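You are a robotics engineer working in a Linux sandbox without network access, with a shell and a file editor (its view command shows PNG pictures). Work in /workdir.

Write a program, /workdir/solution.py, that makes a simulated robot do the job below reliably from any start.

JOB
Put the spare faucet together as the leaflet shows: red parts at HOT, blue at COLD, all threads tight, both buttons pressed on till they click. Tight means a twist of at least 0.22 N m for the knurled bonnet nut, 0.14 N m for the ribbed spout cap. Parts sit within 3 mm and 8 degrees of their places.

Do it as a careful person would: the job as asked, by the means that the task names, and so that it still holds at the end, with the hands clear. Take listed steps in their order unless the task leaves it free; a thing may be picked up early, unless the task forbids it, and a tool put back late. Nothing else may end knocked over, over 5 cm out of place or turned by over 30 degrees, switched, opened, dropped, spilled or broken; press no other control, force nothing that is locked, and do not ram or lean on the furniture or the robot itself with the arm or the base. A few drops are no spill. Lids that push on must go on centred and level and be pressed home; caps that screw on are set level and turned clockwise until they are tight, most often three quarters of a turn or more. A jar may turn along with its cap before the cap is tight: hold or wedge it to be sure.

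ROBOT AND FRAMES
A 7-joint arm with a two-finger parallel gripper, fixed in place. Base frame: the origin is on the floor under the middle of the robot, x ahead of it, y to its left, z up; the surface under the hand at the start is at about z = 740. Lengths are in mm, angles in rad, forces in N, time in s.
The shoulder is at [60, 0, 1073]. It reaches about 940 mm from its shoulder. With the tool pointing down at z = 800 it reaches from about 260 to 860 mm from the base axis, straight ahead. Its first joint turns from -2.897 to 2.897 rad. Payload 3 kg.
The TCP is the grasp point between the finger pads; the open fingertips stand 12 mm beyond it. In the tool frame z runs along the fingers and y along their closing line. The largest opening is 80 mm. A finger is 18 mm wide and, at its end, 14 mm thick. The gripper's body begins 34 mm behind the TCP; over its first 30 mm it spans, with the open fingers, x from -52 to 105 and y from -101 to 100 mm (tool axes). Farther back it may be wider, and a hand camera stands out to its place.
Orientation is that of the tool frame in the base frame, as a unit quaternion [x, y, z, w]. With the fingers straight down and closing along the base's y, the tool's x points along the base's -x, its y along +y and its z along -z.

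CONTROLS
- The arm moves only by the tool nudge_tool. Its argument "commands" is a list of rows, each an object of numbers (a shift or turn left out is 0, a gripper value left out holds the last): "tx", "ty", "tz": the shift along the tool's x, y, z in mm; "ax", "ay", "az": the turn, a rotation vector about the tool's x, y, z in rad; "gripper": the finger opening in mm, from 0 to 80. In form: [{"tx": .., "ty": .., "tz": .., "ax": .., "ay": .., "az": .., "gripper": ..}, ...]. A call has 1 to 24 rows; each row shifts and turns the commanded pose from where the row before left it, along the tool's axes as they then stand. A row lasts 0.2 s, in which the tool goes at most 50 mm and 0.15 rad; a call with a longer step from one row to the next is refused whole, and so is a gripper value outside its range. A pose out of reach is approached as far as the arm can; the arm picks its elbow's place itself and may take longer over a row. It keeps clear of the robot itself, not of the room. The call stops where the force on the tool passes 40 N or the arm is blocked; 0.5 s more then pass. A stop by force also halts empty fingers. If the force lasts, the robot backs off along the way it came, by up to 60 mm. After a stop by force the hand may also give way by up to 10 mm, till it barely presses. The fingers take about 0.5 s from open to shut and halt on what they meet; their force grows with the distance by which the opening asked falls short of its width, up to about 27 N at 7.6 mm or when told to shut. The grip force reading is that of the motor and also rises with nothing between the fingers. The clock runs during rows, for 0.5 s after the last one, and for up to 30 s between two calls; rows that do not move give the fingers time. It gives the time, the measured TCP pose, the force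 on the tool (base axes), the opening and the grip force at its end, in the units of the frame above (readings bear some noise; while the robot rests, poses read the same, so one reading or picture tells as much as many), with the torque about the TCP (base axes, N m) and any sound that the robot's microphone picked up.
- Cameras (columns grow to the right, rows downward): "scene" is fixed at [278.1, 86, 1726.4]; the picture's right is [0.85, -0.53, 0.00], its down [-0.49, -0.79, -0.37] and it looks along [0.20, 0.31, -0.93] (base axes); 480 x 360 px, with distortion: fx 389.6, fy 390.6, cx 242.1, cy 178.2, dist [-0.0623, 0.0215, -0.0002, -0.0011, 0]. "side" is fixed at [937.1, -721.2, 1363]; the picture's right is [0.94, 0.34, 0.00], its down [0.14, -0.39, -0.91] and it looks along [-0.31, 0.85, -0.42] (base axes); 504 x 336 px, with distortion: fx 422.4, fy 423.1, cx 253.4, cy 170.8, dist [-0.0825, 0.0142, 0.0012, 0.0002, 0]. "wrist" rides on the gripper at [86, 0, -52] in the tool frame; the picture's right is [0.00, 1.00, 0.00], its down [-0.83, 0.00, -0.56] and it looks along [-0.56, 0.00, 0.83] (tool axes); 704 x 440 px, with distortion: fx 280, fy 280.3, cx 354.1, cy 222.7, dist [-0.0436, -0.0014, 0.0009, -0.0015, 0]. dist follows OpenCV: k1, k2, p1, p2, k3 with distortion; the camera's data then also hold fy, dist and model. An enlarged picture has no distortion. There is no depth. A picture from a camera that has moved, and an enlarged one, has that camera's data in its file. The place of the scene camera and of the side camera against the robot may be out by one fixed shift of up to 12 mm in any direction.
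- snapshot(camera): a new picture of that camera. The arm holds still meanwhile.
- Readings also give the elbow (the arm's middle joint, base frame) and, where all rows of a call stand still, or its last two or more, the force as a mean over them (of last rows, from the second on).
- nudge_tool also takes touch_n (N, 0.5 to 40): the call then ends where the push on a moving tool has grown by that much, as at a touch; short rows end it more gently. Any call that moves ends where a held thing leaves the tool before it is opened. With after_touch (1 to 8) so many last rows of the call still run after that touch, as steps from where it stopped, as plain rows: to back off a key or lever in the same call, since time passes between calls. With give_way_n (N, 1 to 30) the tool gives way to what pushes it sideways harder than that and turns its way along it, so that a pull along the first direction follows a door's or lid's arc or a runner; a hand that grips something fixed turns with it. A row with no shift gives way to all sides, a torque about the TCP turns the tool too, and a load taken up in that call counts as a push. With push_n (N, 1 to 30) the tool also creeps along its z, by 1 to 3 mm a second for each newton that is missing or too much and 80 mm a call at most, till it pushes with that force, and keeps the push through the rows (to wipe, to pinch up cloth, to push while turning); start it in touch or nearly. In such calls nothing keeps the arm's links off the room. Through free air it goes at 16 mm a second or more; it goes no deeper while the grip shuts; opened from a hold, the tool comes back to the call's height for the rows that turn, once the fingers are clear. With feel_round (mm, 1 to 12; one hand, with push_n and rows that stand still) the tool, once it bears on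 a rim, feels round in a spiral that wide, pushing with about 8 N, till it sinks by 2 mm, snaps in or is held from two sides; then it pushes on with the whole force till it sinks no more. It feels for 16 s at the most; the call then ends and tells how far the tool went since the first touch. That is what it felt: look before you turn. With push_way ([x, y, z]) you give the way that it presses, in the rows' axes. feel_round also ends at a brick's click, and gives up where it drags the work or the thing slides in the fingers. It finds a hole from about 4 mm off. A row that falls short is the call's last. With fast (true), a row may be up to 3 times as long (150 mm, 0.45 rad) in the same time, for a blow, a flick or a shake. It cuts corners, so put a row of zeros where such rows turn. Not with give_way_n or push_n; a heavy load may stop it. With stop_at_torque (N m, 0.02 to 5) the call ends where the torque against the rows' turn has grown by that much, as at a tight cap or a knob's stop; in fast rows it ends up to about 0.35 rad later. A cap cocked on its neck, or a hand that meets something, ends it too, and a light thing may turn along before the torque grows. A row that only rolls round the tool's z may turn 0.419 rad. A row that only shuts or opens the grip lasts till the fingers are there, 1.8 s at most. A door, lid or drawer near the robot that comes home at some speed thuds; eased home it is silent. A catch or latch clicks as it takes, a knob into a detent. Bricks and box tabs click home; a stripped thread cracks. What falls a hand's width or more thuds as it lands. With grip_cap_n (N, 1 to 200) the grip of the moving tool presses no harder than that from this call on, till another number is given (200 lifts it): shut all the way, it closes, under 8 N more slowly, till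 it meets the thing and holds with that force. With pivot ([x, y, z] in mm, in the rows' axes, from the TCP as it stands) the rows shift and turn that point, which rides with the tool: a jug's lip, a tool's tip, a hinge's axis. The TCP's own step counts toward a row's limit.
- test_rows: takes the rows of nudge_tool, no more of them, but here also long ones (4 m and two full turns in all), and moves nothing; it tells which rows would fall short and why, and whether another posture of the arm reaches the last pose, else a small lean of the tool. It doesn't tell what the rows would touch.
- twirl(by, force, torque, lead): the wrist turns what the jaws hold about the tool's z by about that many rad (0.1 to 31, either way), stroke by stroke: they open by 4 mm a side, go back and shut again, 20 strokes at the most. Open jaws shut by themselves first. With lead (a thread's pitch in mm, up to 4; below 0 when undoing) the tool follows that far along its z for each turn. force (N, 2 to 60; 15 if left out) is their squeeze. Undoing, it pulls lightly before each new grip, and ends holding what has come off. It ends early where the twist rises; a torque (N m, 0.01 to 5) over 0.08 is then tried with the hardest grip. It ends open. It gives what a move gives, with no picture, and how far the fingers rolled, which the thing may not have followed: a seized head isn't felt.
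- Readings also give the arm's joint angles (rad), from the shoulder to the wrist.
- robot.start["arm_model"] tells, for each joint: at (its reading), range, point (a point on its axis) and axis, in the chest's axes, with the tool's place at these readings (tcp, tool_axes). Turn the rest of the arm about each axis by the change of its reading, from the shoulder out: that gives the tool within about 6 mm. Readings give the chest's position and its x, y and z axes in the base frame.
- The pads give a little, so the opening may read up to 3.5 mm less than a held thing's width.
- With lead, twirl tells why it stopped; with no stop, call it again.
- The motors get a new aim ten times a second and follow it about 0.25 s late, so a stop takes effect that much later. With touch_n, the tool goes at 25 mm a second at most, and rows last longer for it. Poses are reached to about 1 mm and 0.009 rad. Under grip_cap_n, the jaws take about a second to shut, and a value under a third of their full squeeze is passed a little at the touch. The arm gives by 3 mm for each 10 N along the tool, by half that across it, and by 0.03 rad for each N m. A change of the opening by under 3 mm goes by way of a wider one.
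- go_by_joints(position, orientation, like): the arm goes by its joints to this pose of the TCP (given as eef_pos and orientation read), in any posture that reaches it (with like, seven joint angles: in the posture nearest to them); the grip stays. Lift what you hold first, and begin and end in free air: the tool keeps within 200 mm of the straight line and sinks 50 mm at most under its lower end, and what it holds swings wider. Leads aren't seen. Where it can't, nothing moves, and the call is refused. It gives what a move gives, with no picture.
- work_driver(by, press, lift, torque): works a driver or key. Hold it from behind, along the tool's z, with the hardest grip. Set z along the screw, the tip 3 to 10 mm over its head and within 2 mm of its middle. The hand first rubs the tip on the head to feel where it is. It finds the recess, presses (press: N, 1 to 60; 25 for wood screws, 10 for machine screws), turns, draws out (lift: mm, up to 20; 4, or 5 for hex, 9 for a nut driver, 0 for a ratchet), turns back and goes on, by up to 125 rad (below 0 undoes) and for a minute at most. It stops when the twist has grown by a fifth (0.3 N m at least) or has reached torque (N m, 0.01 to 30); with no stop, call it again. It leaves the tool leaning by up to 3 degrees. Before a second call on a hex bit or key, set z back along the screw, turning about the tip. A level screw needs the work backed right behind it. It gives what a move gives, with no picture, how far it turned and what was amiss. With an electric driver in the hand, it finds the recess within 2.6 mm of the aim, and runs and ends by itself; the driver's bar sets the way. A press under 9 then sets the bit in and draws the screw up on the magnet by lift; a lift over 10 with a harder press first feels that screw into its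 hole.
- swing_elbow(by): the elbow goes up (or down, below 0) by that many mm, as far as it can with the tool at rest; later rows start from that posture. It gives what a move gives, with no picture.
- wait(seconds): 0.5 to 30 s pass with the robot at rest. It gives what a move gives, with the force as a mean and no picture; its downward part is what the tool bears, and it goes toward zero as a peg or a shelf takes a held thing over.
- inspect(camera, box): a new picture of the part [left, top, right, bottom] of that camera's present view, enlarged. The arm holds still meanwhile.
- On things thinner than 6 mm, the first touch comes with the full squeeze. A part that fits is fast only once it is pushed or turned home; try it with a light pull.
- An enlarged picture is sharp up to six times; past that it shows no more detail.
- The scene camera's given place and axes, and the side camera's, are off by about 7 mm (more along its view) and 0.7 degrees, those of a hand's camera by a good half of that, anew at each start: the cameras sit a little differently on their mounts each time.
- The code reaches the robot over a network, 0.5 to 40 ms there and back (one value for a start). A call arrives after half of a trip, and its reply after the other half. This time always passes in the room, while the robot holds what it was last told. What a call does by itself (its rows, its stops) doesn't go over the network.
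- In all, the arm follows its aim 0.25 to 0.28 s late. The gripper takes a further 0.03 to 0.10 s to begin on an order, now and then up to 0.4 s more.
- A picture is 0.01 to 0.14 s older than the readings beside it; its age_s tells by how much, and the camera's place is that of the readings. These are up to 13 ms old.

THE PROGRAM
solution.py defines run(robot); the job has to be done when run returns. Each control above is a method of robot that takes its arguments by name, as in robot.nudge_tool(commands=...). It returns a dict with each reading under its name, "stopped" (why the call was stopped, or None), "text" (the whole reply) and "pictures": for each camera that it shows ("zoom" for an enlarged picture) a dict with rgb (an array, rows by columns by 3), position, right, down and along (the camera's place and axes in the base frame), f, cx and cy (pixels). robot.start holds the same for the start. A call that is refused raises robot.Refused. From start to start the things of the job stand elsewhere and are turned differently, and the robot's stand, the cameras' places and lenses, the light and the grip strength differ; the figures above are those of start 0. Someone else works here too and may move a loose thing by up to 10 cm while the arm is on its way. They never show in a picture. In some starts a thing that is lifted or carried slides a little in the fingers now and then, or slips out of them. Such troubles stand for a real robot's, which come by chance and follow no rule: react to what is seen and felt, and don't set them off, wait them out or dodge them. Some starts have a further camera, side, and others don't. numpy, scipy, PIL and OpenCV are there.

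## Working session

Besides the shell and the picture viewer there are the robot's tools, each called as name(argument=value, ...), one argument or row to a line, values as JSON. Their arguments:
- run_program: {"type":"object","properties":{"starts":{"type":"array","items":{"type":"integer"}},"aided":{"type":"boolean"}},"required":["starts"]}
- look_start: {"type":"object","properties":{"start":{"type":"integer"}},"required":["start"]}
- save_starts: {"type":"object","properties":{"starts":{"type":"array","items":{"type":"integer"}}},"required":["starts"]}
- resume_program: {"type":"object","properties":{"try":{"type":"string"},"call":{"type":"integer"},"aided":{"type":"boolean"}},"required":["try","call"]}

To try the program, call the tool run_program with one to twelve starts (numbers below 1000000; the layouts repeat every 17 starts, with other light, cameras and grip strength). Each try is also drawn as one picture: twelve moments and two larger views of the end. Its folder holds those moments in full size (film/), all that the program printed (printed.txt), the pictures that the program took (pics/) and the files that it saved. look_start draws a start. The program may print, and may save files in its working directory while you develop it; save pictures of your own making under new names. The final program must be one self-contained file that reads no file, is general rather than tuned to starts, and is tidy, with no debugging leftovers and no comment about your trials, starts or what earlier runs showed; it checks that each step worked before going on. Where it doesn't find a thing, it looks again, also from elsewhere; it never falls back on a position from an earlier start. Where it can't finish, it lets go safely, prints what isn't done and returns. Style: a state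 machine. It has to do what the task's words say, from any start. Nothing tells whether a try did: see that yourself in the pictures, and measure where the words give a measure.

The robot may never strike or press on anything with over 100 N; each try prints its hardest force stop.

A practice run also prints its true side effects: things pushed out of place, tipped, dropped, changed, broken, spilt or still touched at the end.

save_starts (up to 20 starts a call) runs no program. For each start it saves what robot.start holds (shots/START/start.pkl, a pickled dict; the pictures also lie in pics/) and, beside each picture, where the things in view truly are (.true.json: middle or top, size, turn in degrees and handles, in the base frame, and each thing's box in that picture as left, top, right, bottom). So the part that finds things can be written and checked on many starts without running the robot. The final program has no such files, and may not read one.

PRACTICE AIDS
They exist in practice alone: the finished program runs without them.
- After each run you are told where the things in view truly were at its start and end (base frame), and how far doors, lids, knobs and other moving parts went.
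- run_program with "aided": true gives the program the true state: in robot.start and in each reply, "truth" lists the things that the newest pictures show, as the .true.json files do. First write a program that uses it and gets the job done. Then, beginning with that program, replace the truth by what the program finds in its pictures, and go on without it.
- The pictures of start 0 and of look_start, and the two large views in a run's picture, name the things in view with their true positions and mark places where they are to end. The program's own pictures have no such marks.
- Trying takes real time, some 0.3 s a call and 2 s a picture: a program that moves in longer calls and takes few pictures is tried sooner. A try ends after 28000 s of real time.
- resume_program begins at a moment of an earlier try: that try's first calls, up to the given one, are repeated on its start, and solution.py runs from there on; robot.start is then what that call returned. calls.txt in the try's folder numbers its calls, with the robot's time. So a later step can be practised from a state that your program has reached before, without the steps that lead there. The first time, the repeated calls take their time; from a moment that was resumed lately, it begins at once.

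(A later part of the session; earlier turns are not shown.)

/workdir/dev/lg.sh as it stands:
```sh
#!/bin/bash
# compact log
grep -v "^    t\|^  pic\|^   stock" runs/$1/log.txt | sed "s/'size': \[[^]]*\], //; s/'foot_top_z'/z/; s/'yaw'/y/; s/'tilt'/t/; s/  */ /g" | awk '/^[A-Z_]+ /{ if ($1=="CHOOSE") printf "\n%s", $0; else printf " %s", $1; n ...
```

```bash
cd /workdir; dev/lg.sh 028_start6 | cut -c1-1500 | head -8; grep -n "def find_on_post" -A32 src/60_find.py; cat dev/wrap.py
```

```text
 FIND_FAUCET cpu 3 SURVEY CALIBRATE body [ 255.02 -659.99 740.08] yaw-90.0 tilt0.0 err [ 4.99 -2.75 -2.39] clutter 25 leaflets 1 rest 1 cpu 32!! flip chrome bell
CHOOSE chrome bell call63 LOCATE ag[ 0.07 0.12 -0.09] 0.88 [ 226.74 -739.68 740. ] yaw0.7 tilt0.4 h-0.1 score 0.88 TRUE d[-0.37 0.31 -1.35] {y: -84.0, t: 0, z: [740.0, 773.0]} PLAN => held [-0.05 0. 30. ] [ 0. -0. -1.] 59 parks APPROACH GRASP => held [-0. -0.1 29.91] [-0. 0. -1.] 59 parks PARK inhand [0. 0. 0.] [0. 0. 0.] 0.64 -> 0.64 body [ 255.02 -659.99 740.08] yaw-90.0 tilt0.0 err [ 4.99 -2.75 -2.39] clutter 27 leaflets 1 rest 1 cpu 4
CHOOSE chrome bell call90 LOCATE ag[ 0.22 -0.12 -0.43] 0.90 [ 105.56 -547.62 739.65] yaw-0.1 tilt0.4 h-0.4 score 0.90 TRUE d[ 0.45 0.41 -1.7 ] {y: -84.0, t: 0, z: [740.0, 773.0]} PLAN => held [16.51 0. 28.04] [-0.62 0. -0.79] 59 parks APPROACH GRASP => held [16.56 0.1 28.24] [-0.62 -0. -0.78] 59 parks PARK inhand [0. 0. 0.] [0. 0. 0.] 0.50 -> 0.50 body [ 255.02 -659.99 740.08] yaw-90.0 tilt0.0 err [ 4.99 -2.75 -2.39] clutter 28 leaflets 1 rest 1 cpu 9
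CHOOSE chrome bell call117 LOCATE ag[ 0.22 0.09 -0.26] 0.72 [ 509.5 -701.13 739.82] yaw-1.3 tilt0.5 h-0.3 score 0.72 TRUE d[ 0.6 -0.24 -1.53] {y: -17.0, t: 0, z: [740.0, 773.0]} PLAN => held [ 7.07 -0. 30.47] [-0.29 -0. -0.96] 59 parks APPROACH GRASP => held [ 7.08 -0.09 30.24] [-0.3 -0. -0.95] 59 parks PARK inhand [0. 0. 0.] [0. 0. 0.] 0.52 -> 0.52 body [ 255.02 -659.99 740.08] yaw-90.0 tilt0.0 err [ 4.99 -2.75 -2.39] clutter 28 leaflets 1 rest 1 cpu 13
CHOOSE chrome bell call144 LOCATE ag[ 0.02 -0.14 -0.12] 0.60 [ 153.65 -392.47 763.91] yaw-159.5 tilt94.3 h23.8 score 0.60 TRUE d[-0.67 -0.96 -0.25] {y: -122.0, t: 94, z: [737.0, 789.0]} PLAN => held [-15.79 -0. -10.67] [0.67 0. 0.74] 59 parks APPROACH GRASP => held [-14.73 -0.13 -10.7 ] [ 0.66 -0. 0.75] 59 parks PARK inhand [0. 0. 0.] [0. 0. 0.] 0.50 -> 0.50 body [ 255.02 -659.99 740.08] yaw-90.0 tilt0.0 err [ 4.99 -2.75 -2.39] clutter 31 leaflets 1 rest 1 cpu 9
CHOOSE chrome bell call180 LOCATE ag[-0.07 0.36 0.07] 0.78 [ 103.71 -547.08 772.94] yaw-178.8 tilt179.5 h32.9 score 0.78 TRUE d[-0.3 0.07 1.29] {y: -18.0, t: 180, z: [740.0, 773.0]}!! flipped 4!! flip diverter
CHOOSE diverter call187 LOCATE ag[ 0.17 0.23 -0.92] 0.87 [ 180.1 -520.42 739.17] yaw0.2 tilt0.4 h-0.9 score 0.87 TRUE d[ 0.1 -0.3 -0.83] {y: -65.0, t: 0, z: [740.0, 770.0]} PLAN => held [-22.05 0. 26.18] [ 0.75 0. -0.66] 26 parks APPROACH GRASP => held [-22.15 -0.23 26.47] [ 0.76 0. -0.65] 26 parks PARK inhand [-4. -0.2 -3.51] [ 0. -0.2 0.01] 0.77 -> 0.88 body [ 255.02 -659.99 740.08] yaw-90.0 tilt0.0 err [ 4.99 -2.75 -2.39] clutter 31 leaflets 1 rest 1 cpu 5
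CHOOSE diverter call214 LOCATE ag[ 0.04 0.07 -0.85] 0.83 [ 310.98 -373.7 745.62] yaw70.4 tilt91.7 h5.5 score 0.83 TRUE d[ 0.01 -0.45 -0.83] {y: -23.0, t: 90, z: [738.0, 754.0]} PLAN => held [25.14 0. 2.93] [-0.95 -0. 0.31] 26 parks APPROACH GRASP => held [24.91 0.01 2.08] [-0.95 -0.01 0.31] 26 parks PARK inhand [0. 0. 0.] [0. 0. 0.] 0.76 -> 0.76 body [ 255.02 -659.99 740.08] yaw-90.0 tilt0.0 err [ 4.99 -2.75 -2.39] clutter 31 leaflets 1 rest 1 cpu 4
308:def find_on_post(views, kind, home, others):
309-    """A part on its post, at the height at which the pictures bear it out best."""
310-    if not views:
311-        return Part(kind, home, 0.0)
312-    parts = []
313-    for low in np.arange(-1, kind.meets - kind.home + 3, 8):
314-        frame = swept(views, kind, home, np.arange(low, low + 8, 0.5)[:, None] * UP, others).frame
315-        slack = (0.15, 0.15, 3, 0, 0, 0.05 * (kind.ways < 24))
316-        frame = fit(views, kind.shape, frame, slack, 1.2, others, axes=pose(frame[:3, 3]))
317-        parts.append(Part(kind, frame, likeness(views, kind.shape, frame, others)))
318-    return max(parts, key=lambda part: part.score)
319-
320-
321-def find_swung(view, home, others):
322-    """The pose of the spout on its post, wherever it has swung."""
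323-    frame = max((home @ spin(angle) for angle in np.arange(-2.5, 2.5, 0.012)),
324-                key=lambda at: tint_share(view, SPOUT, at) * sweep(view, SPOUT, at, patch(1.0)).max())
325-    return fit([view], SPOUT, frame, (0.1, 0.1, 0.1, 0, 0, 0.05), 1.5, others, axes=pose(frame[:3, 3]))
326-
327-
328-def find_rest(views, floor, known):
329-    """The wooden spout rest as a list of one (shape, pose) pair, or of none."""
330-    found, top = [], 0.3
331-    for view in views:
332-        wood = unexplained(view, WOOD, known).astype(np.uint8)
333-        for blob in blobs_of(cv2.morphologyEx(opened(wood, 4) * wood, cv2.MORPH_CLOSE, np.ones((35, 35))), 1500)[:3]:
334-            points = view.on_level(blob[::5, ::-1], floor + 9)
335-            spread, ways = np.linalg.eigh(np.cov(points[:, :2].T))
336-            if not (9 ** 2 < spread[0] < 16 ** 2 and 22 ** 2 < spread[1] < 65 ** 2):
337-                continue
338-            for yaw in heading(ways[:, 0]) + np.array([0, np.pi]):
339-                frame = pose(points.mean(0) - 9 * UP) @ spin(yaw)
340-                shifts = carry(spin(yaw), lattice(np.arange(-5, 6), np.arange(-60, 61), [0]).reshape(-1, 3))


# ---- dev wrapper
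import pickle as _pk, traceback as _tb, time as _time, sys as _sys
np.set_printoptions(precision=2, suppress=True, linewidth=200)
_LOG = open('log.txt', 'w')
_N = [0]
def L(*a): print(*a, file=_LOG, flush=True)
_view_of = Arm.view_of
def _vo(self, picture):
    v = _view_of(self, picture); _N[0] += 1; v.number = _N[0]
    p = {k: x for k, x in picture.items() if k != 'rgb'}
    p['png'] = cv2.imencode('.png', picture['rgb'])[1]
    f = _sys._getframe(2)
    _pk.dump(dict(picture=p, tool=self.tool, gap=self.gap, error=self.camera.error, cast=self.camera.cast, time=self.reply['time'], by=f.f_code.co_name), open(f'v{_N[0]:03d}.pkl', 'wb'))
    L(f'  pic {_N[0]} by {f.f_code.co_name}')
    return v
Arm.view_of = _vo
def _aim(self, a):
    f = self.aim
    for row in a.get('commands', []): f = f @ pose([row.get(k, 0) for k in ("tx", "ty", "tz")], [row.get(k, 0) for k in ("ax", "ay", "az")])
    return f
_call = Arm.call
def _c(self, control, **a):
    s = _call(self, control, **a); r = self.reply; lean, yaw = attitude(self.tool)
    L(f"    t{r['time']:.0f} n{len(a.get('commands', []))} {({k: v for k, v in a.items() if k not in ('commands', 'push_way')}) or ''} p{r['eef_pos']} e{self.tool[:3, 3] - _aim(self, a)[:3, 3]} j3 {r['joint angles'][2]:.1f} w{np.round(r['joint angles'][4:],1)} yaw{yaw:.2f} lean{np.linalg.norm(lean):.2f} F{r['force']} Mz{r['moment'][2]} g{r['finger_gap']}/{r['grip_force']}", r.get('heard') or '', (s or '')[:70], *[v for k, v in r.items() if 'reach' in k and control != 'swing_elbow'])
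    return s
Arm.call = _c
_run = run
def run(robot):
    t = _time.time()
    try: _run(robot)
    except Exception: L(_tb.format_exc()); print('CRASH', _tb.format_exc()[-200:])
    print(f'real {_time.time() - t:.0f}s cpu {_time.process_time():.0f}s pics {_N[0]} MB {__import__("resource").getrusage(0).ru_maxrss >> 10}')
def _f(fr): return f"{fr[:3,3]} yaw{np.degrees(heading(fr[:3,0])):.1f} tilt{np.degrees(angle_between(fr[:3,2],UP)):.1f}"
def _state(name):
    m = getattr(Job, name)
    def w(self):
        L(f"{name.upper()} {self.steps[0][0].name if self.steps else ''} call{_CALLS[0]}"); t = _time.process_time(); _JOB[:] = [self]
        if name in ('choose', 'search', 'plan', 'aim_spout'): _save(self)
        s = m(self); p = self.part
        if name in ('calibrate', 'search', 'park'):
            L('  body', _f(self.bench.body), 'err', self.arm.camera.error[:3, 3], 'clutter', len(self.bench.room.clutter), 'leaflets', len(self.bench.leaflets), 'rest', len(self.bench.rest))
            for q in self.bench.loose: L('   stock', q.kind.name, _f(q.frame), f'{q.score:.2f}')
        if name in ('locate', 'check', 'screw', 'press'): L('  => part', p.kind.name, _f(p.frame), f'h{p.frame[2,3]-self.bench.floor:.1f} score {p.score:.2f}', _true(p))
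        if name in ('plan', 'grasp', 'carry') and self.grip: L('  => held', self.grip.held[:3, 3], self.grip.held[:3, 2], self.grip.opening, 'parks' * self.parks)
        if name == 'next_step' and len(self.steps) in (10, 11): L('  => stems', {k: round(np.degrees(v + self.bench.ahead) % 90, 1) for k, v in self.stems.items()})
        if _time.process_time() - t > 3: L(f'  cpu {_time.process_time() - t:.0f}')
        return s
    setattr(Job, name, w)
_JOB = []; _CALLS = [0]
for _s in State:
    if _s is not State.DONE: _state(_s.name.lower())
_KINDS = {k.name: k for k, _ in LEAFLET}
def _save(j):
    b = j.bench; P = lambda ps: [(p.kind.name, p.frame, p.score) for p in ps]; B = lambda ts: [([(q.bounds, q.frame) for q in s.pieces], f) for s, f in ts]
    _pk.dump(dict(**({"chart": [np.packbits(b.chart.bare), np.packbits(b.chart.pale)]} if b.chart.bare is not None else {}), body=b.body, low=b.chart.low, high=b.chart.high, leaflets=B(b.leaflets), furniture=B(b.room.furniture), clutter=B(b.room.clutter), rest=[f for _, f in b.rest], loose=P(b.loose), fitted=P(b.fitted), mistakes=P(b.mirages), left=len(j.steps), hot=j.hot_side, stems=j.stems, error=j.arm.camera.error, cast=j.arm.camera.cast, aim=j.arm.aim, lens={k: (np.zeros((440, 704, 0)) if k == 'rgb' else v) for k, v in j.arm.lens.items()}, lost=j.lost_at, part=b.loose.index(j.part) if j.part in b.loose else None, reply={k: j.arm.reply[k] for k in ('eef_pos', 'orientation', 'finger_gap', 'time')}), open(f's{_CALLS[0]:04d}.pkl', 'wb'))
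def _restore(robot, d):
    robot.start.setdefault('pictures', {}); robot.start['pictures'] = {'wrist': d['lens']}
    j = Job(robot); b = j.bench; P = lambda ps: [Part(_KINDS[n], f, s) for n, f, s in ps]; B = lambda ts: [(Shape(*[Block(*q, frame=g) for q, g in s]), f) for s, f in ts]
    b.body = d['body']; b.chart = Chart.__new__(Chart); b.chart.low, b.chart.high, b.chart.body = d['low'], d['high'], d['body']; b.chart.bare, b.chart.pale = [np.unpackbits(x, count=561*561).reshape(561, 561) > 0 for x in d["chart"]] if "chart" in d else (None, None)
    _s = Chart.CELL * np.arange(-Chart.HALF, Chart.HALF + 1); b.chart.grid = carry(b.body, lattice(_s, _s, [0])[:, :, 0])
    if "chart" not in d: b.draw_chart = lambda *a: None
    b.leaflets, b.room.furniture, b.room.clutter = B(d['leaflets']), B(d['furniture']), B(d['clutter']); b.rest = [(SPOUT_REST, f) for f in d['rest']]
    b.loose, b.fitted, b.mirages = P(d['loose']), P(d['fitted']), P(d['mistakes']); j.steps = LEAFLET[16 - d['left']:]; j.hot_side, j.stems = d['hot'], d['stems']
    j.arm.camera.error, j.arm.camera.cast, j.arm.aim, j.lost_at = d['error'], d['cast'], d['aim'], d['lost']; j.part = None if d['part'] is None else b.loose[d['part']]
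    return j
_fa = find_again
def find_again(views, part, *a, **k):
    r = _fa(views, part, *a, **k); L('  again', part.kind.name, r.middle - part.middle, f'{r.score:.2f}'); _note(views, part.kind, r.frame); return r
def _note(views, kind, frame):
    for v in views: _NOTES[v.number] = (kind.name, frame)
    _pk.dump(_NOTES, open('notes.pkl', 'wb'))
_NOTES = {}
_fh = find_in_hand
def find_in_hand(view, kind, frame, others):
    _note([view], kind, frame); r = _fh(view, kind, frame, others); T = inverse(view.tool)
    if r is None: return L("  inhand none")
    L('  inhand', (T @ r)[:3, 3] - (T @ frame)[:3, 3], turn_of(T @ r @ inverse(T @ frame)), f'{edge_share(view, kind.shape, frame, others) or 0:.2f} -> {edge_share(view, kind.shape, r, others) or 0:.2f}'); _note([view], kind, r); return r
_la = Job.look_at
def _l(self, kind, frame, *a):
    v = _la(self, kind, frame, *a); _note([v], kind, frame); return v
Job.look_at = _l
_TRUTH = []
def _true(p):
    if not _TRUTH: return ''
    ts = _TRUTH[0]; ts = ts['things'] if isinstance(ts, dict) else ts
    ts = [t for t in ts if t['name'].endswith(p.kind.name)]
    if not ts: return ''
    t = min(ts, key=lambda t: np.linalg.norm(p.middle - t['centre'])); return f"TRUE d{p.middle - t['centre']} {({k: v for k, v in t.items() if k not in ('name', 'centre', 'box', 'handles', 'boxes')})}"
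class _R:
    def __init__(s, r): s._r = r; s.start = dict(r.start); s.Refused = r.Refused
    def __getattr__(s, n):
        f = getattr(s._r, n)
        def g(**k):
            _CALLS[0] += 1; r = f(**k)
            if r.get('truth') and r.get('pictures'): _TRUTH[:] = [r['truth']]
            return r
        return g
_print = print
def print(*a, **k):
    _print(*a, **k)
    if 'file' not in k: L('!!', *a)
_run2 = run
def run(robot): _run2(_R(robot))
```

```bash
cd /workdir; grep -n "^!!" runs/028_start6/log.txt runs/028_start14/log.txt | head -30; n=$(grep -n "is not on its post" runs/028_start6/log.txt | head -1 | cut -d: -f1); sed -n "$((n-28)),$((n+2))p" runs/028_start6/log.txt | cut -c1-220; echo ......; n=$(grep -n "sits too high" runs/028_start14/log.txt | head -1 | cut -d: -f1); sed -n "$((n-24)),$((n+2))p" runs/028_start14/log.txt | cut -c1-220
```

```text
runs/028_start6/log.txt:84:!! flip chrome bell
runs/028_start6/log.txt:329:!! flipped 4
runs/028_start6/log.txt:330:!! flip diverter
runs/028_start6/log.txt:699:!! flipped 3
runs/028_start6/log.txt:746:!! CHECK: the rubber seat is not on its post
runs/028_start6/log.txt:861:!! CHECK: the rubber seat sits too high
runs/028_start6/log.txt:871:!! RETAKE: the fingers did not close on the rubber seat
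runs/028_start6/log.txt:883:!! CHECK: the rubber seat sits too high
runs/028_start6/log.txt:894:!! RETAKE: the fingers did not close on the rubber seat
runs/028_start6/log.txt:906:!! CHECK: the rubber seat sits too high
runs/028_start6/log.txt:916:!! RETAKE: the fingers did not close on the rubber seat
runs/028_start6/log.txt:928:!! CHECK: the rubber seat sits too high
runs/028_start6/log.txt:937:!! RETAKE: the fingers did not close on the rubber seat
runs/028_start6/log.txt:949:!! CHECK: the rubber seat sits too high
runs/028_start6/log.txt:961:!! RETAKE: the fingers did not close on the rubber seat
runs/028_start6/log.txt:973:!! CHECK: the rubber seat sits too high
runs/028_start6/log.txt:981:!! RETAKE: the fingers did not close on the rubber seat
runs/028_start6/log.txt:993:!! CHECK: the rubber seat sits too high
runs/028_start6/log.txt:1000:!! RETAKE: the fingers did not close on the rubber seat
runs/028_start6/log.txt:1012:!! CHECK: the rubber seat sits too high
runs/028_start6/log.txt:1023:!! RETAKE: the fingers did not close on the rubber seat
runs/028_start6/log.txt:1035:!! CHECK: the rubber seat sits too high
runs/028_start6/log.txt:1043:!! RETAKE: the fingers did not close on the rubber seat
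runs/028_start6/log.txt:1055:!! CHECK: the rubber seat sits too high
runs/028_start6/log.txt:1065:!! RETAKE: the fingers did not close on the rubber seat
runs/028_start6/log.txt:1077:!! CHECK: the rubber seat sits too high
runs/028_start6/log.txt:1085:!! RETAKE: the fingers did not close on the rubber seat
runs/028_start6/log.txt:1088:!! Not done: rubber seat on the HOT post; rubber seat on the COLD post; red cartridge on the HOT post; blue cartridge on the COLD post; bonnet nut on the HOT post; bonnet nut on the COLD post; chrome bell on the HOT post; chrome bell on the COLD post; acrylic knob on the HOT post; acrylic knob on the COLD post; red button on the HOT post; blue button on the COLD post; diverter on the middle post; nylon ring on the middle post; spout on the middle post; spout cap on the middle post
runs/028_start6/log.txt:1089:!! real 1148s cpu 189s pics 192 MB 373
runs/028_start14/log.txt:77:!! flip acrylic knob
    t662 n1  p[29.1, -530.6, 767.8] e[ 0.33 -0.35 -0.1 ] j3 -0.1 w[ 0.1  0.4 -0.4] yaw-1.31 lean0.00 F[0.0, -0.3, 0.2] Mz0.0 g31.3/0.0  
    t663 n3 {'touch_n': 5} p[30.2, -530.9, 757.9] e[ 1.43 -0.65  0.9 ] j3 -0.0 w[ 0.1  0.3 -0.4] yaw-1.31 lean0.00 F[-0.3, -0.2, 0.1] Mz0.0 g31.3/0.0  
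    t663 n1  p[28.5, -530.8, 756.5] e[-0.27 -0.55 -0.5 ] j3 -0.0 w[ 0.1  0.3 -0.4] yaw-1.31 lean0.00 F[0.3, 0.9, 0.1] Mz0.01 g31.3/0.1  
    t664 n1  p[28.6, -530.7, 756.5] e[-0.17 -0.45 -0.5 ] j3 -0.0 w[ 0.1  0.3 -0.4] yaw-1.31 lean0.00 F[-0.5, -0.3, -1.0] Mz0.0 g31.3/0.1  
    t665 n1  p[27.8, -530.1, 756.6] e[-0.97  0.15 -0.4 ] j3 -0.0 w[ 0.1  0.3 -0.4] yaw-1.31 lean0.01 F[0.0, 0.4, 0.1] Mz0.0 g16.4/25.4  
  pic 137 by look_at
    t667 n4  p[27.7, -529.4, 828.3] e[-1.07  0.85  1.3 ] j3 -0.1 w[ 0.1  0.5 -0.4] yaw-1.31 lean0.01 F[-0.1, 0.7, 1.5] Mz0.03 g16.4/24.7  
  => held [-0.34 -0.18 16.48] [-0.01 -0.   -1.  ] 31.4 
CARRY rubber seat call372
    t671 n17  p[355.6, -660.1, 852.3] e[-0.86 -0.59  0.44] j3 0.1 w[-0.1  0.9 -0.3] yaw-0.79 lean0.01 F[0.0, 0.5, -0.6] Mz0.01 g16.4/24.8  
    t672 n2  p[355.4, -660.6, 834.5] e[-1.06 -1.09  0.64] j3 0.1 w[-0.1  0.9 -0.3] yaw-0.79 lean0.01 F[-0.4, 0.1, -0.3] Mz-0.03 g16.4/25.4  
  pic 138 by look_at
  inhand [-0.42  0.02 -1.07] [-0.   -0.02 -0.  ] 0.35 -> 0.72
  => held [-0.76 -0.15 15.41] [ 0.01 -0.   -1.  ] 31.4 
INSERT rubber seat call375
    t673 n2  p[356.5, -661.2, 825.5] e[ 0.13 -1.76  0.7 ] j3 0.1 w[-0.1  0.9 -0.3] yaw-0.79 lean0.01 F[0.4, -0.5, 0.6] Mz0.01 g16.4/25.0  
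    t674 n1  p[354.8, -660.8, 825.2] e[-1.57 -1.36  0.4 ] j3 0.1 w[-0.1  0.9 -0.3] yaw-0.79 lean0.01 F[-0.3, -0.2, -0.1] Mz-0.01 g16.4/25.4  
    t675 n1  p[356.5, -659.1, 825.3] e[0.13 0.34 0.5 ] j3 0.1 w[-0.1  0.9 -0.3] yaw-0.79 lean0.01 F[0.3, -0.6, 0.5] Mz0.02 g16.4/25.2  
    t676 n7 {'touch_n': 6} p[356.5, -659.1, 819.0] e[0.13 0.34 9.5 ] j3 0.1 w[-0.1  0.9 -0.3] yaw-0.79 lean0.01 F[-0.4, -0.2, 0.4] Mz-0.03 g16.4/24.7  stopped in row 6: the force on the tool changed by as much as was ask
    t677 n1  p[356.2, -658.1, 818.5] e[-0.3  1.  -0.5] j3 0.1 w[-0.1  0.9 -0.3] yaw-0.79 lean0.02 F[-0.2, 0.0, 0.5] Mz0.02 g25.6/0.1  
    t679 n4  p[358.6, -658.8, 863.4] e[ 1.68  0.47 -0.6 ] j3 0.1 w[-0.1  0.9 -0.3] yaw-0.79 lean0.02 F[-0.3, -0.8, -0.7] Mz0.01 g25.6/0.0  
CHECK rubber seat call381
    t682 n15  p[321.1, -688.1, 895.4] e[-0.77  0.76  0.02] j3 -0.1 w[0.4 1.3 1. ] yaw-2.45 lean0.35 F[0.1, 0.2, 0.2] Mz0.03 g79.8/0.2  
  pic 139 by look_round
    t686 n17  p[381.7, -673.7, 900.4] e[ 0.52  1.3  -0.54] j3 0.1 w[-0.2  1.4 -0.5] yaw-0.55 lean0.20 F[-0.2, 0.3, 0.3] Mz-0.01 g79.8/0.0  
  pic 140 by look_round
    t691 n17  p[366.0, -614.6, 894.8] e[-0.44  1.3  -0.58] j3 0.3 w[-0.7  0.6 -1.9] yaw1.36 lean0.35 F[-0.3, 0.3, -0.3] Mz-0.02 g79.8/0.1  
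  pic 141 by look_round
!! CHECK: the rubber seat is not on its post
  => part rubber seat [ 356.4  -659.95  803.51] yaw30.0 tilt0.0 h63.4 score 0.30 TRUE d[-0.6   0.05  2.51] {'size': [17.0, 17.0, 10.0], 'yaw': 103.0, 'tilt': 21, 'foot_top_z': [798.0, 814.0]}
SEARCH rubber seat call387
......
  pic 73 by look_at
    t364 n4  p[167.5, 551.8, 826.5] e[ 0.99  0.85 -0.5 ] j3 -0.2 w[0.2 0.6 0.7] yaw0.52 lean0.01 F[-0.3, 1.2, -0.7] Mz-0.01 g16.3/36.9  
  => held [-0.7   0.05 15.82] [ 0.01 -0.   -1.  ] 31.4 
CARRY rubber seat call194
    t366 n7  p[251.7, 682.0, 851.4] e[ 2.24 -1.15 -0.5 ] j3 -0.2 w[0.2 0.9 0.7] yaw0.52 lean0.01 F[-0.3, -0.5, -0.1] Mz0.0 g16.3/36.6  
    t367 n2  p[249.4, 684.8, 833.5] e[-0.06  1.65 -0.4 ] j3 -0.2 w[0.2 0.9 0.7] yaw0.52 lean0.00 F[0.3, 0.4, -0.9] Mz0.03 g16.3/36.6  
  pic 74 by look_at
  inhand [-0.4  -0.04 -0.85] [ 0.   -0.02  0.  ] 0.31 -> 0.71
  => held [-1.1   0.01 14.97] [ 0.02 -0.   -1.  ] 31.4 
INSERT rubber seat call197
    t368 n2  p[249.4, 684.3, 825.6] e[0.07 1.19 0.53] j3 -0.2 w[0.2 0.9 0.6] yaw0.52 lean0.02 F[0.2, -0.7, -0.1] Mz0.01 g16.3/36.8  
    t369 n1  p[248.7, 683.6, 825.4] e[-0.63  0.49  0.33] j3 -0.2 w[0.2 0.9 0.6] yaw0.52 lean0.02 F[0.8, 0.3, -0.5] Mz0.01 g16.3/37.2  
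    t369 n1  p[249.1, 683.6, 825.5] e[-0.23  0.49  0.43] j3 -0.2 w[0.2 0.9 0.7] yaw0.52 lean0.02 F[-0.2, 0.3, -0.6] Mz0.01 g16.3/37.6  
    t370 n1  p[248.5, 682.3, 825.1] e[-0.83 -0.81  0.03] j3 -0.2 w[0.2 0.9 0.7] yaw0.52 lean0.02 F[-0.6, -0.6, -0.7] Mz-0.01 g16.3/37.0  
    t372 n7 {'touch_n': 6} p[249.0, 684.0, 819.5] e[-0.33  0.89  9.73] j3 -0.2 w[0.2 0.9 0.7] yaw0.52 lean0.02 F[1.0, -2.7, 1.3] Mz-0.01 g16.3/36.7  stopped in row 6: the force on the tool changed by as much as was aske
    t373 n1  p[248.2, 684.5, 819.4] e[-0.8  0.5 -0.1] j3 -0.2 w[0.2 0.9 0.7] yaw0.52 lean0.02 F[0.1, 0.8, -0.2] Mz0.01 g25.5/0.1  
    t374 n4  p[249.1, 682.9, 863.1] e[-0.63 -1.85 -1.39] j3 -0.2 w[0.2 0.9 0.7] yaw0.52 lean0.02 F[0.2, -1.0, -0.8] Mz0.01 g25.5/0.0  
CHECK rubber seat call204
    t376 n6  p[296.8, 682.9, 896.1] e[ 1.64 -0.53  0.03] j3 -0.2 w[0.5 1.2 1. ] yaw-0.00 lean0.35 F[-1.2, 0.1, 0.1] Mz0.02 g79.7/0.1  
  pic 75 by look_round
    t380 n17  p[241.3, 708.9, 901.0] e[ 0.61 -1.79 -0.63] j3 -0.0 w[-0.1  1.3 -0.5] yaw1.90 lean0.19 F[0.0, 1.0, -0.3] Mz0.0 g79.7/0.1  
  pic 76 by look_round
    t384 n17  p[212.9, 654.5, 895.0] e[-1.34 -1.32 -1.07] j3 0.2 w[-0.6  0.5 -2. ] yaw3.80 lean0.34 F[-0.2, 0.8, 0.5] Mz0.0 g79.7/0.0  
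  pic 77 by look_round
!! CHECK: the rubber seat sits too high
  => part rubber seat [250.01 683.48 807.81] yaw-0.1 tilt0.0 h67.0 score 0.33 TRUE d[0.01 0.48 6.81] {'size': [17.0, 17.0, 10.0], 'yaw': 35.0, 'tilt': 18, 'foot_top_z': [797.0, 814.0]}
RETAKE rubber seat call210
```

```bash
cd /workdir; cat src/25_parts.py; grep -h -A9 "^CHECK rubber" runs/02[78]_*/log.txt | grep "=> part" | cut -c1-150
```

```text
# ------------------------------------------------------------------- the kit
# A part's origin is the middle of its underside. The faucet's origin is on the table
# under the middle post, with x away from the labels and y along the row of posts.

VALVE_SPAN = 101.6
VALVE_TOP = 65.3
DOT_AHEAD, DOT_HEIGHT = 36.0, 29.8
LEDGES = (9.0, 29.3, 44.0)

SEAT = Shape(Drum(8.7, 0, 10, BLACK, [(8.5, 0.3), (8.5, 9.7), (4.0, 10)], bore=4.0))
NUT = Shape(Drum(17.7, 0, 14, BRASS, [(17.7, 0.3), (17.4, 13.6), (7.0, 14), (14.0, 0.3)], bore=7.0))
BELL = Shape(Drum(22.5, 3, 29, WHITE, bore=7.3),
             Drum(21.2, 29, 31.3, WHITE, [(21.2, 31.3), (7.3, 33)], bore=7.3, sides=False),
             Drum(24.0, 0, 3, OTHER, [(23.9, 0.3), (19.3, 0.2)], bore=19.3, sides=False))
KNOB = Shape(Drum(19.7, 15.8, 22, WHITE, [(19.4, 21.6), (9.7, 20.6)], bore=9.3, sides=False),
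             Drum(20.6, 0, 15.8, WHITE, bore=5.4, sides=False),
             loops=[square(8.7, 15.8), square(8.6, 0.8), star(8, 20.0, 22.1, 0.0), star(8, 20.0, 22.1, 15.8)])
STEM = Shape(Block((-4, 4), (-4, 4), (23.5, 38.2), WHITE, lines=True), Drum(3.0, 38.2, 46.5, WHITE, sides=False))
DIVERTER = Shape(Drum(6.0, 0, 8.5, BRASS, [(5.7, 0.3), (5.8, 8.2)]),
                 Drum(4.0, 8.5, 15.5, BRASS),
                 Drum(6.0, 15.5, 30, BRASS, [(5.8, 15.8), (5.7, 29.7)]))
RING = Shape(Drum(17.0, 0, 9, WHITE, [(16.8, 0.3), (16.8, 8.6), (12.6, 8.6), (12.5, 0.3)], bore=12.4))
CAP = Shape(Drum(16.9, 0, 19.5, WHITE, [(16.7, 0.3), (11.15, 0)]),
            Drum(15.9, 19.5, 21.5, WHITE, [(15.9, 21.3)], sides=False))

ELBOW = [np.array([137.8 + 14 * np.sin(a), 0, 42.5 + 14 * np.cos(a)]) for a in np.linspace(-0.34, np.pi / 2, 5)]
TUBE_START, TUBE_END = np.array([16.0, 0, 14.5]), ELBOW[0]
TUBE_WAY = unit(TUBE_END - TUBE_START)
SPOUT = Shape(Drum(17.0, 0, 30, WHITE, [(16.85, 0.0), (16.85, 29.7), (12.2, 29.7)], bore=12.2),
              pipe(TUBE_START, TUBE_END, 8.6, WHITE),
              *(pipe(start, end, 8.6, WHITE) for start, end in zip(ELBOW, ELBOW[1:])),
              Drum(10.7, 30.8, 44.5, WHITE, [(10.4, 31.1), (10.4, 44.2)], frame=pose((151.8, 0, 0))))


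def cartridge_shape(tint):
    return Shape(Drum(8.7, 0, 11, tint, [(8.4, 0.4)]),
                 Drum(12.5, 11, 14, tint, [(12.3, 11.2), (12.3, 13.8)], sides=False),
                 Drum(6.5, 14, 23.5, tint, [(6.3, 23.3)]),
                 Drum(4.6, 23.5, 39, WHITE, sides=False),
                 Drum(3.0, 39, 46.5, WHITE, [(2.7, 46.0)]))


def button_shape(tint):
    return Shape(Drum(9.0, 0, 13.5, tint, [(8.95, 0.2), (8.35, 13.2), (3.75, 0), (3.1, 0.4)]))


def valve_pieces(side):
    post = Drum(13.5, 44, VALVE_TOP, BRASS, [(13.4, VALVE_TOP - 0.1), (9.2, VALVE_TOP - 0.7)],
                bore=9.1, frame=pose((0, side * VALVE_SPAN, 0)))
    dot = Drum(6.5, DOT_HEIGHT - 0.3, DOT_HEIGHT, OTHER, [(6.55, DOT_HEIGHT)], sides=False,
               frame=pose((-DOT_AHEAD, side * VALVE_SPAN, 0)))
    deck_end = Drum(27.0, 29, 44, WHITE, sides=False, frame=pose((0, side * 104.0, 0)))
    return post, dot, deck_end


BODY = Shape(Block((-45.2, 40), (-135, 135), (0, 29.3), WOOD),
             Block((-27, 27), (-118, 118), (29, 44), WHITE),
             Drum(12.0, 44, 82.5, BRASS),
             Drum(10.0, 82.5, 91.5, BRASS, [(9.85, 91.2), (6.35, 90.6)], bore=6.4),
             *valve_pieces(-1), *valve_pieces(1))

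SPOUT_REST = Shape(Block((-20, 20), (-92, 98), (0, 9), WOOD, lines=True),
                   Drum(11.2, 9, 24.3, WOOD, [(10.7, 24.0)], frame=pose((0, 75.6, 0))),
                   Block((-11.9, 11.9), (-85.8, -66.4), (9, 40.3), WOOD, lines=True))


@dataclass(eq=False)
class Hold:
    """A round stretch of a part that the pads can take, and how far beyond the TCP it then lies."""
    at: tuple
    depth: float
    width: float
    axis: tuple = (0, 0, 1)
    cost: float = 0.0


@dataclass(eq=False)
class Kind:
    """A sort of part. Heights of its underside over the table: where it first meets the faucet,
    where it has surely entered, where it lands when let go, and where it is home.
    It is put on by the first of its holds, and in so many ways (turns about its axis)."""
    name: str
    shape: Shape
    tint: int
    holds: list
    meets: float
    entered: float
    lands: float
    home: float
    ways: int = 24
    either_way_up: bool = False
    up: tuple = (0, 0, 1)

    @cached_property
    def tilts(self):
        """The angles from upright at which a round part can lie still."""
        angles = np.radians(np.arange(-2, 183, 2))
        heights = np.array([((self.shape.middle - self.shape.hull) @ level(a)[[1, 2, 0]]).max() for a in angles])
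        still = angles[1:-1][(heights[1:-1] < heights[:-2]) & (heights[1:-1] < heights[2:])]
        return still[still < 2] if self.either_way_up else still


def waist(height, depth, width):
    return [Hold((0, 0, height), depth, width)]


RUBBER_SEAT = Kind("rubber seat", SEAT, BLACK, waist(8, 9, 17.4), 65.3, 64, 45, 44, either_way_up=True)
BONNET_NUT = Kind("bonnet nut", NUT, BRASS, waist(8.5, 6.5, 35.6), 101, 65, 63, 59)
CHROME_BELL = Kind("chrome bell", BELL, WHITE, waist(23, 7, 45), 101, 48, 44.3, 44.3)
ACRYLIC_KNOB = Kind("acrylic knob", KNOB, WHITE, waist(9, 6, 44), 101, 81, 78.2, 78.2, ways=4)
BRASS_DIVERTER = Kind("diverter", DIVERTER, BRASS, waist(25, 7, 12), 91.5, 77, 68, 68)
NYLON_RING = Kind("nylon ring", RING, WHITE, waist(5.7, 8.3, 34), 98, 56, 44, 44, either_way_up=True)
SPOUT_CAP = Kind("spout cap", CAP, WHITE, waist(12.5, 5.5, 34), 98, 90, 88.2, 84.5)
TUBE_HOLDS = [Hold(TUBE_START + along * TUBE_WAY, 3.2, 18, TUBE_WAY, abs(along - 46) / 10)
              for along in (30, 46, 62, 78, 94, 110)]
SWING_SPOUT = Kind("spout", SPOUT, WHITE, [Hold((0, 0, 20), 4, 34), Hold((151.8, 0, 34), 6, 22, cost=4), *TUBE_HOLDS],
                   98, 58, 53, 53, ways=1, up=(-0.21, 0, 0.978))
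COLOURS = {RED: "red", BLUE: "blue"}
CARTRIDGES = {tint: Kind(f"{name} cartridge", cartridge_shape(tint), tint,
                         waist(20, 8, 13) + waist(26, 3, 13) + waist(36, 3, 9.5), 65.3, 57, 54.2, 54.2, ways=4)
              for tint, name in COLOURS.items()}
BUTTONS = {tint: Kind(f"{name} button", button_shape(tint), tint, waist(10, 8, 18), 101, 98, 96.2, 94.4)
           for tint, name in COLOURS.items()}
  => part rubber seat [610.27 356.46 787.23] yaw-15.0 tilt0.0 h46.6 score 0.83 TRUE d[0.27 0.46 3.23] {'size': [17.0, 17.0, 10.0], 'yaw': -45.0, 'tilt
  => part rubber seat [610.02 153.48 785.22] yaw-30.0 tilt0.0 h44.6 score 0.85 TRUE d[0.02 0.48 1.22] {'size': [17.0, 17.0, 10.0], 'yaw': -60.0, 'tilt
  => part rubber seat [249.6  683.56 787.63] yaw-0.1 tilt0.0 h46.9 score 0.76 TRUE d[0.6  0.56 3.63] {'size': [17.0, 17.0, 10.0], 'yaw': 35.0, 'tilt':
  => part rubber seat [393.33 539.67 786.84] yaw-15.1 tilt0.0 h46.1 score 0.83 TRUE d[ 0.33 -0.33  2.84] {'size': [17.0, 17.0, 10.0], 'yaw': 163.0, 't
  => part rubber seat [710.33 256.54 786.28] yaw-15.0 tilt0.0 h46.2 score 0.70 TRUE d[0.33 0.54 2.28] {'size': [17.0, 17.0, 10.0], 'yaw': -123.0, 'til
  => part rubber seat [709.94  53.26 783.39] yaw-15.0 tilt0.0 h43.3 score 0.69 TRUE d[-0.06  0.26 -0.61] {'size': [17.0, 17.0, 10.0], 'yaw': 107.0, 't
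  => part rubber seat [ 648.04 -143.6   785.94] yaw45.0 tilt0.0 h45.4 score 0.68 TRUE d[0.04 0.4  1.94] {'size': [17.0, 17.0, 10.0], 'yaw': -32.0, 'ti
  => part rubber seat [ 504.43 -287.36  785.87] yaw-30.0 tilt0.0 h45.3 score 0.84 TRUE d[0.43 0.64 1.87] {'size': [17.0, 17.0, 10.0], 'yaw': 150.0, 't
  => part rubber seat [609.78 356.88 785.76] yaw0.0 tilt0.0 h45.3 score 0.85 TRUE d[-0.22 -0.12  1.76] {'size': [17.0, 17.0, 10.0], 'yaw': -29.0, 'til
  => part rubber seat [610.05 153.63 785.82] yaw15.0 tilt0.0 h45.3 score 0.91 TRUE d[ 0.05 -0.37  1.82] {'size': [17.0, 17.0, 10.0], 'yaw': 51.0, 'til
  => part rubber seat [ 356.59 -659.8   785.13] yaw30.0 tilt0.0 h44.5 score 0.66 TRUE d[-0.41  0.2   1.13] {'size': [17.0, 17.0, 10.0], 'yaw': 105.0, 
  => part rubber seat [ 153.08 -659.87  786.65] yaw-30.0 tilt0.0 h46.0 score 0.74 TRUE d[0.08 0.13 2.65] {'size': [17.0, 17.0, 10.0], 'yaw': -165.0, '
  => part rubber seat [250.01 683.48 807.81] yaw-0.1 tilt0.0 h67.0 score 0.33 TRUE d[0.01 0.48 6.81] {'size': [17.0, 17.0, 10.0], 'yaw': 35.0, 'tilt':
  => part rubber seat [250.07 683.73 785.77] yaw-0.1 tilt0.0 h45.0 score 0.80 TRUE d[ 0.07 -0.27  1.77] {'size': [17.0, 17.0, 10.0], 'yaw': 45.0, 'til
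  => part rubber seat [393.47 539.98 786.51] yaw-15.1 tilt0.0 h45.7 score 0.84 TRUE d[-0.53 -0.02  2.51] {'size': [17.0, 17.0, 10.0], 'yaw': 168.0, 't
  => part rubber seat [560.08 407.06 784.4 ] yaw-30.0 tilt0.0 h44.1 score 0.82 TRUE d[0.08 0.06 0.4 ] {'size': [17.0, 17.0, 10.0], 'yaw': -4.0, 'tilt'
  => part rubber seat [559.89 203.58 785.74] yaw-30.0 tilt0.0 h45.4 score 0.80 TRUE d[-0.11 -0.42  1.74] {'size': [17.0, 17.0, 10.0], 'yaw': -167.0, '
  => part rubber seat [559.79 406.53 786.36] yaw15.0 tilt0.0 h45.7 score 0.82 TRUE d[-0.21 -0.47  2.36] {'size': [17.0, 17.0, 10.0], 'yaw': 123.0, 'ti
  => part rubber seat [560.07 203.49 785.81] yaw-30.0 tilt0.0 h45.2 score 0.89 TRUE d[0.07 0.49 1.81] {'size': [17.0, 17.0, 10.0], 'yaw': 30.0, 'tilt'
  => part rubber seat [609.96 356.47 785.2 ] yaw-0.0 tilt0.0 h44.8 score 0.82 TRUE d[-0.04  0.47  1.2 ] {'size': [17.0, 17.0, 10.0], 'yaw': -25.0, 'ti
  => part rubber seat [609.89 153.23 785.74] yaw-30.0 tilt0.0 h45.3 score 0.91 TRUE d[-0.11  0.23  1.74] {'size': [17.0, 17.0, 10.0], 'yaw': 58.0, 'ti
  => part rubber seat [ 356.4  -659.95  803.51] yaw30.0 tilt0.0 h63.4 score 0.30 TRUE d[-0.6   0.05  2.51] {'size': [17.0, 17.0, 10.0], 'yaw': 103.0, 
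  => part rubber seat [ 356.95 -660.14  793.8 ] yaw-15.0 tilt0.0 h53.7 score 0.78 TRUE d[-0.05 -0.14 -0.2 ] {'size': [17.0, 17.0, 10.0], 'yaw': -148.0
  => part rubber seat [ 356.96 -659.99  793.97] yaw-15.0 tilt0.0 h53.9 score 0.80 TRUE d[-0.04  0.01 -0.03] {'size': [17.0, 17.0, 10.0], 'yaw': -148.0
  => part rubber seat [ 356.93 -660.26  795.48] yaw-15.0 tilt0.0 h55.4 score 0.73 TRUE d[-0.07 -0.26  1.48] {'size': [17.0, 17.0, 10.0], 'yaw': -148.0
  => part rubber seat [ 356.87 -660.09  793.65] yaw-15.0 tilt0.0 h53.6 score 0.75 TRUE d[-0.13 -0.09 -0.35] {'size': [17.0, 17.0, 10.0], 'yaw': -148.0
  => part rubber seat [ 356.91 -660.24  794.07] yaw-15.0 tilt0.0 h54.0 score 0.76 TRUE d[-0.09 -0.24  0.07] {'size': [17.0, 17.0, 10.0], 'yaw': -148.0
  => part rubber seat [ 356.93 -660.18  792.76] yaw-15.0 tilt0.0 h52.7 score 0.74 TRUE d[-0.07 -0.18 -1.24] {'size': [17.0, 17.0, 10.0], 'yaw': -148.0
  => part rubber seat [ 356.98 -660.1   792.89] yaw-15.0 tilt0.0 h52.8 score 0.79 TRUE d[-0.02 -0.1  -1.11] {'size': [17.0, 17.0, 10.0], 'yaw': -148.0
  => part rubber seat [ 356.95 -660.25  794.77] yaw-15.0 tilt0.0 h54.7 score 0.73 TRUE d[-0.05 -0.25  0.77] {'size': [17.0, 17.0, 10.0], 'yaw': -148.0
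  => part rubber seat [ 356.87 -660.15  793.11] yaw-15.0 tilt0.0 h53.0 score 0.79 TRUE d[-0.13 -0.15 -0.89] {'size': [17.0, 17.0, 10.0], 'yaw': -148.0
  => part rubber seat [ 356.88 -660.08  794.39] yaw-15.0 tilt0.0 h54.3 score 0.80 TRUE d[-0.12 -0.08  0.39] {'size': [17.0, 17.0, 10.0], 'yaw': -148.0
  => part rubber seat [ 356.89 -660.01  793.04] yaw-15.0 tilt0.0 h53.0 score 0.80 TRUE d[-0.11 -0.01 -0.96] {'size': [17.0, 17.0, 10.0], 'yaw': -148.0
  => part rubber seat [709.98 356.57 784.31] yaw0.0 tilt0.0 h43.9 score 0.82 TRUE d[-0.02 -0.43  0.31] {'size': [17.0, 17.0, 10.0], 'yaw': -104.0, 'ti
  => part rubber seat [709.74 153.43 784.43] yaw-30.0 tilt0.0 h44.0 score 0.80 TRUE d[-0.26  0.43  0.43] {'size': [17.0, 17.0, 10.0], 'yaw': -120.0, '
```

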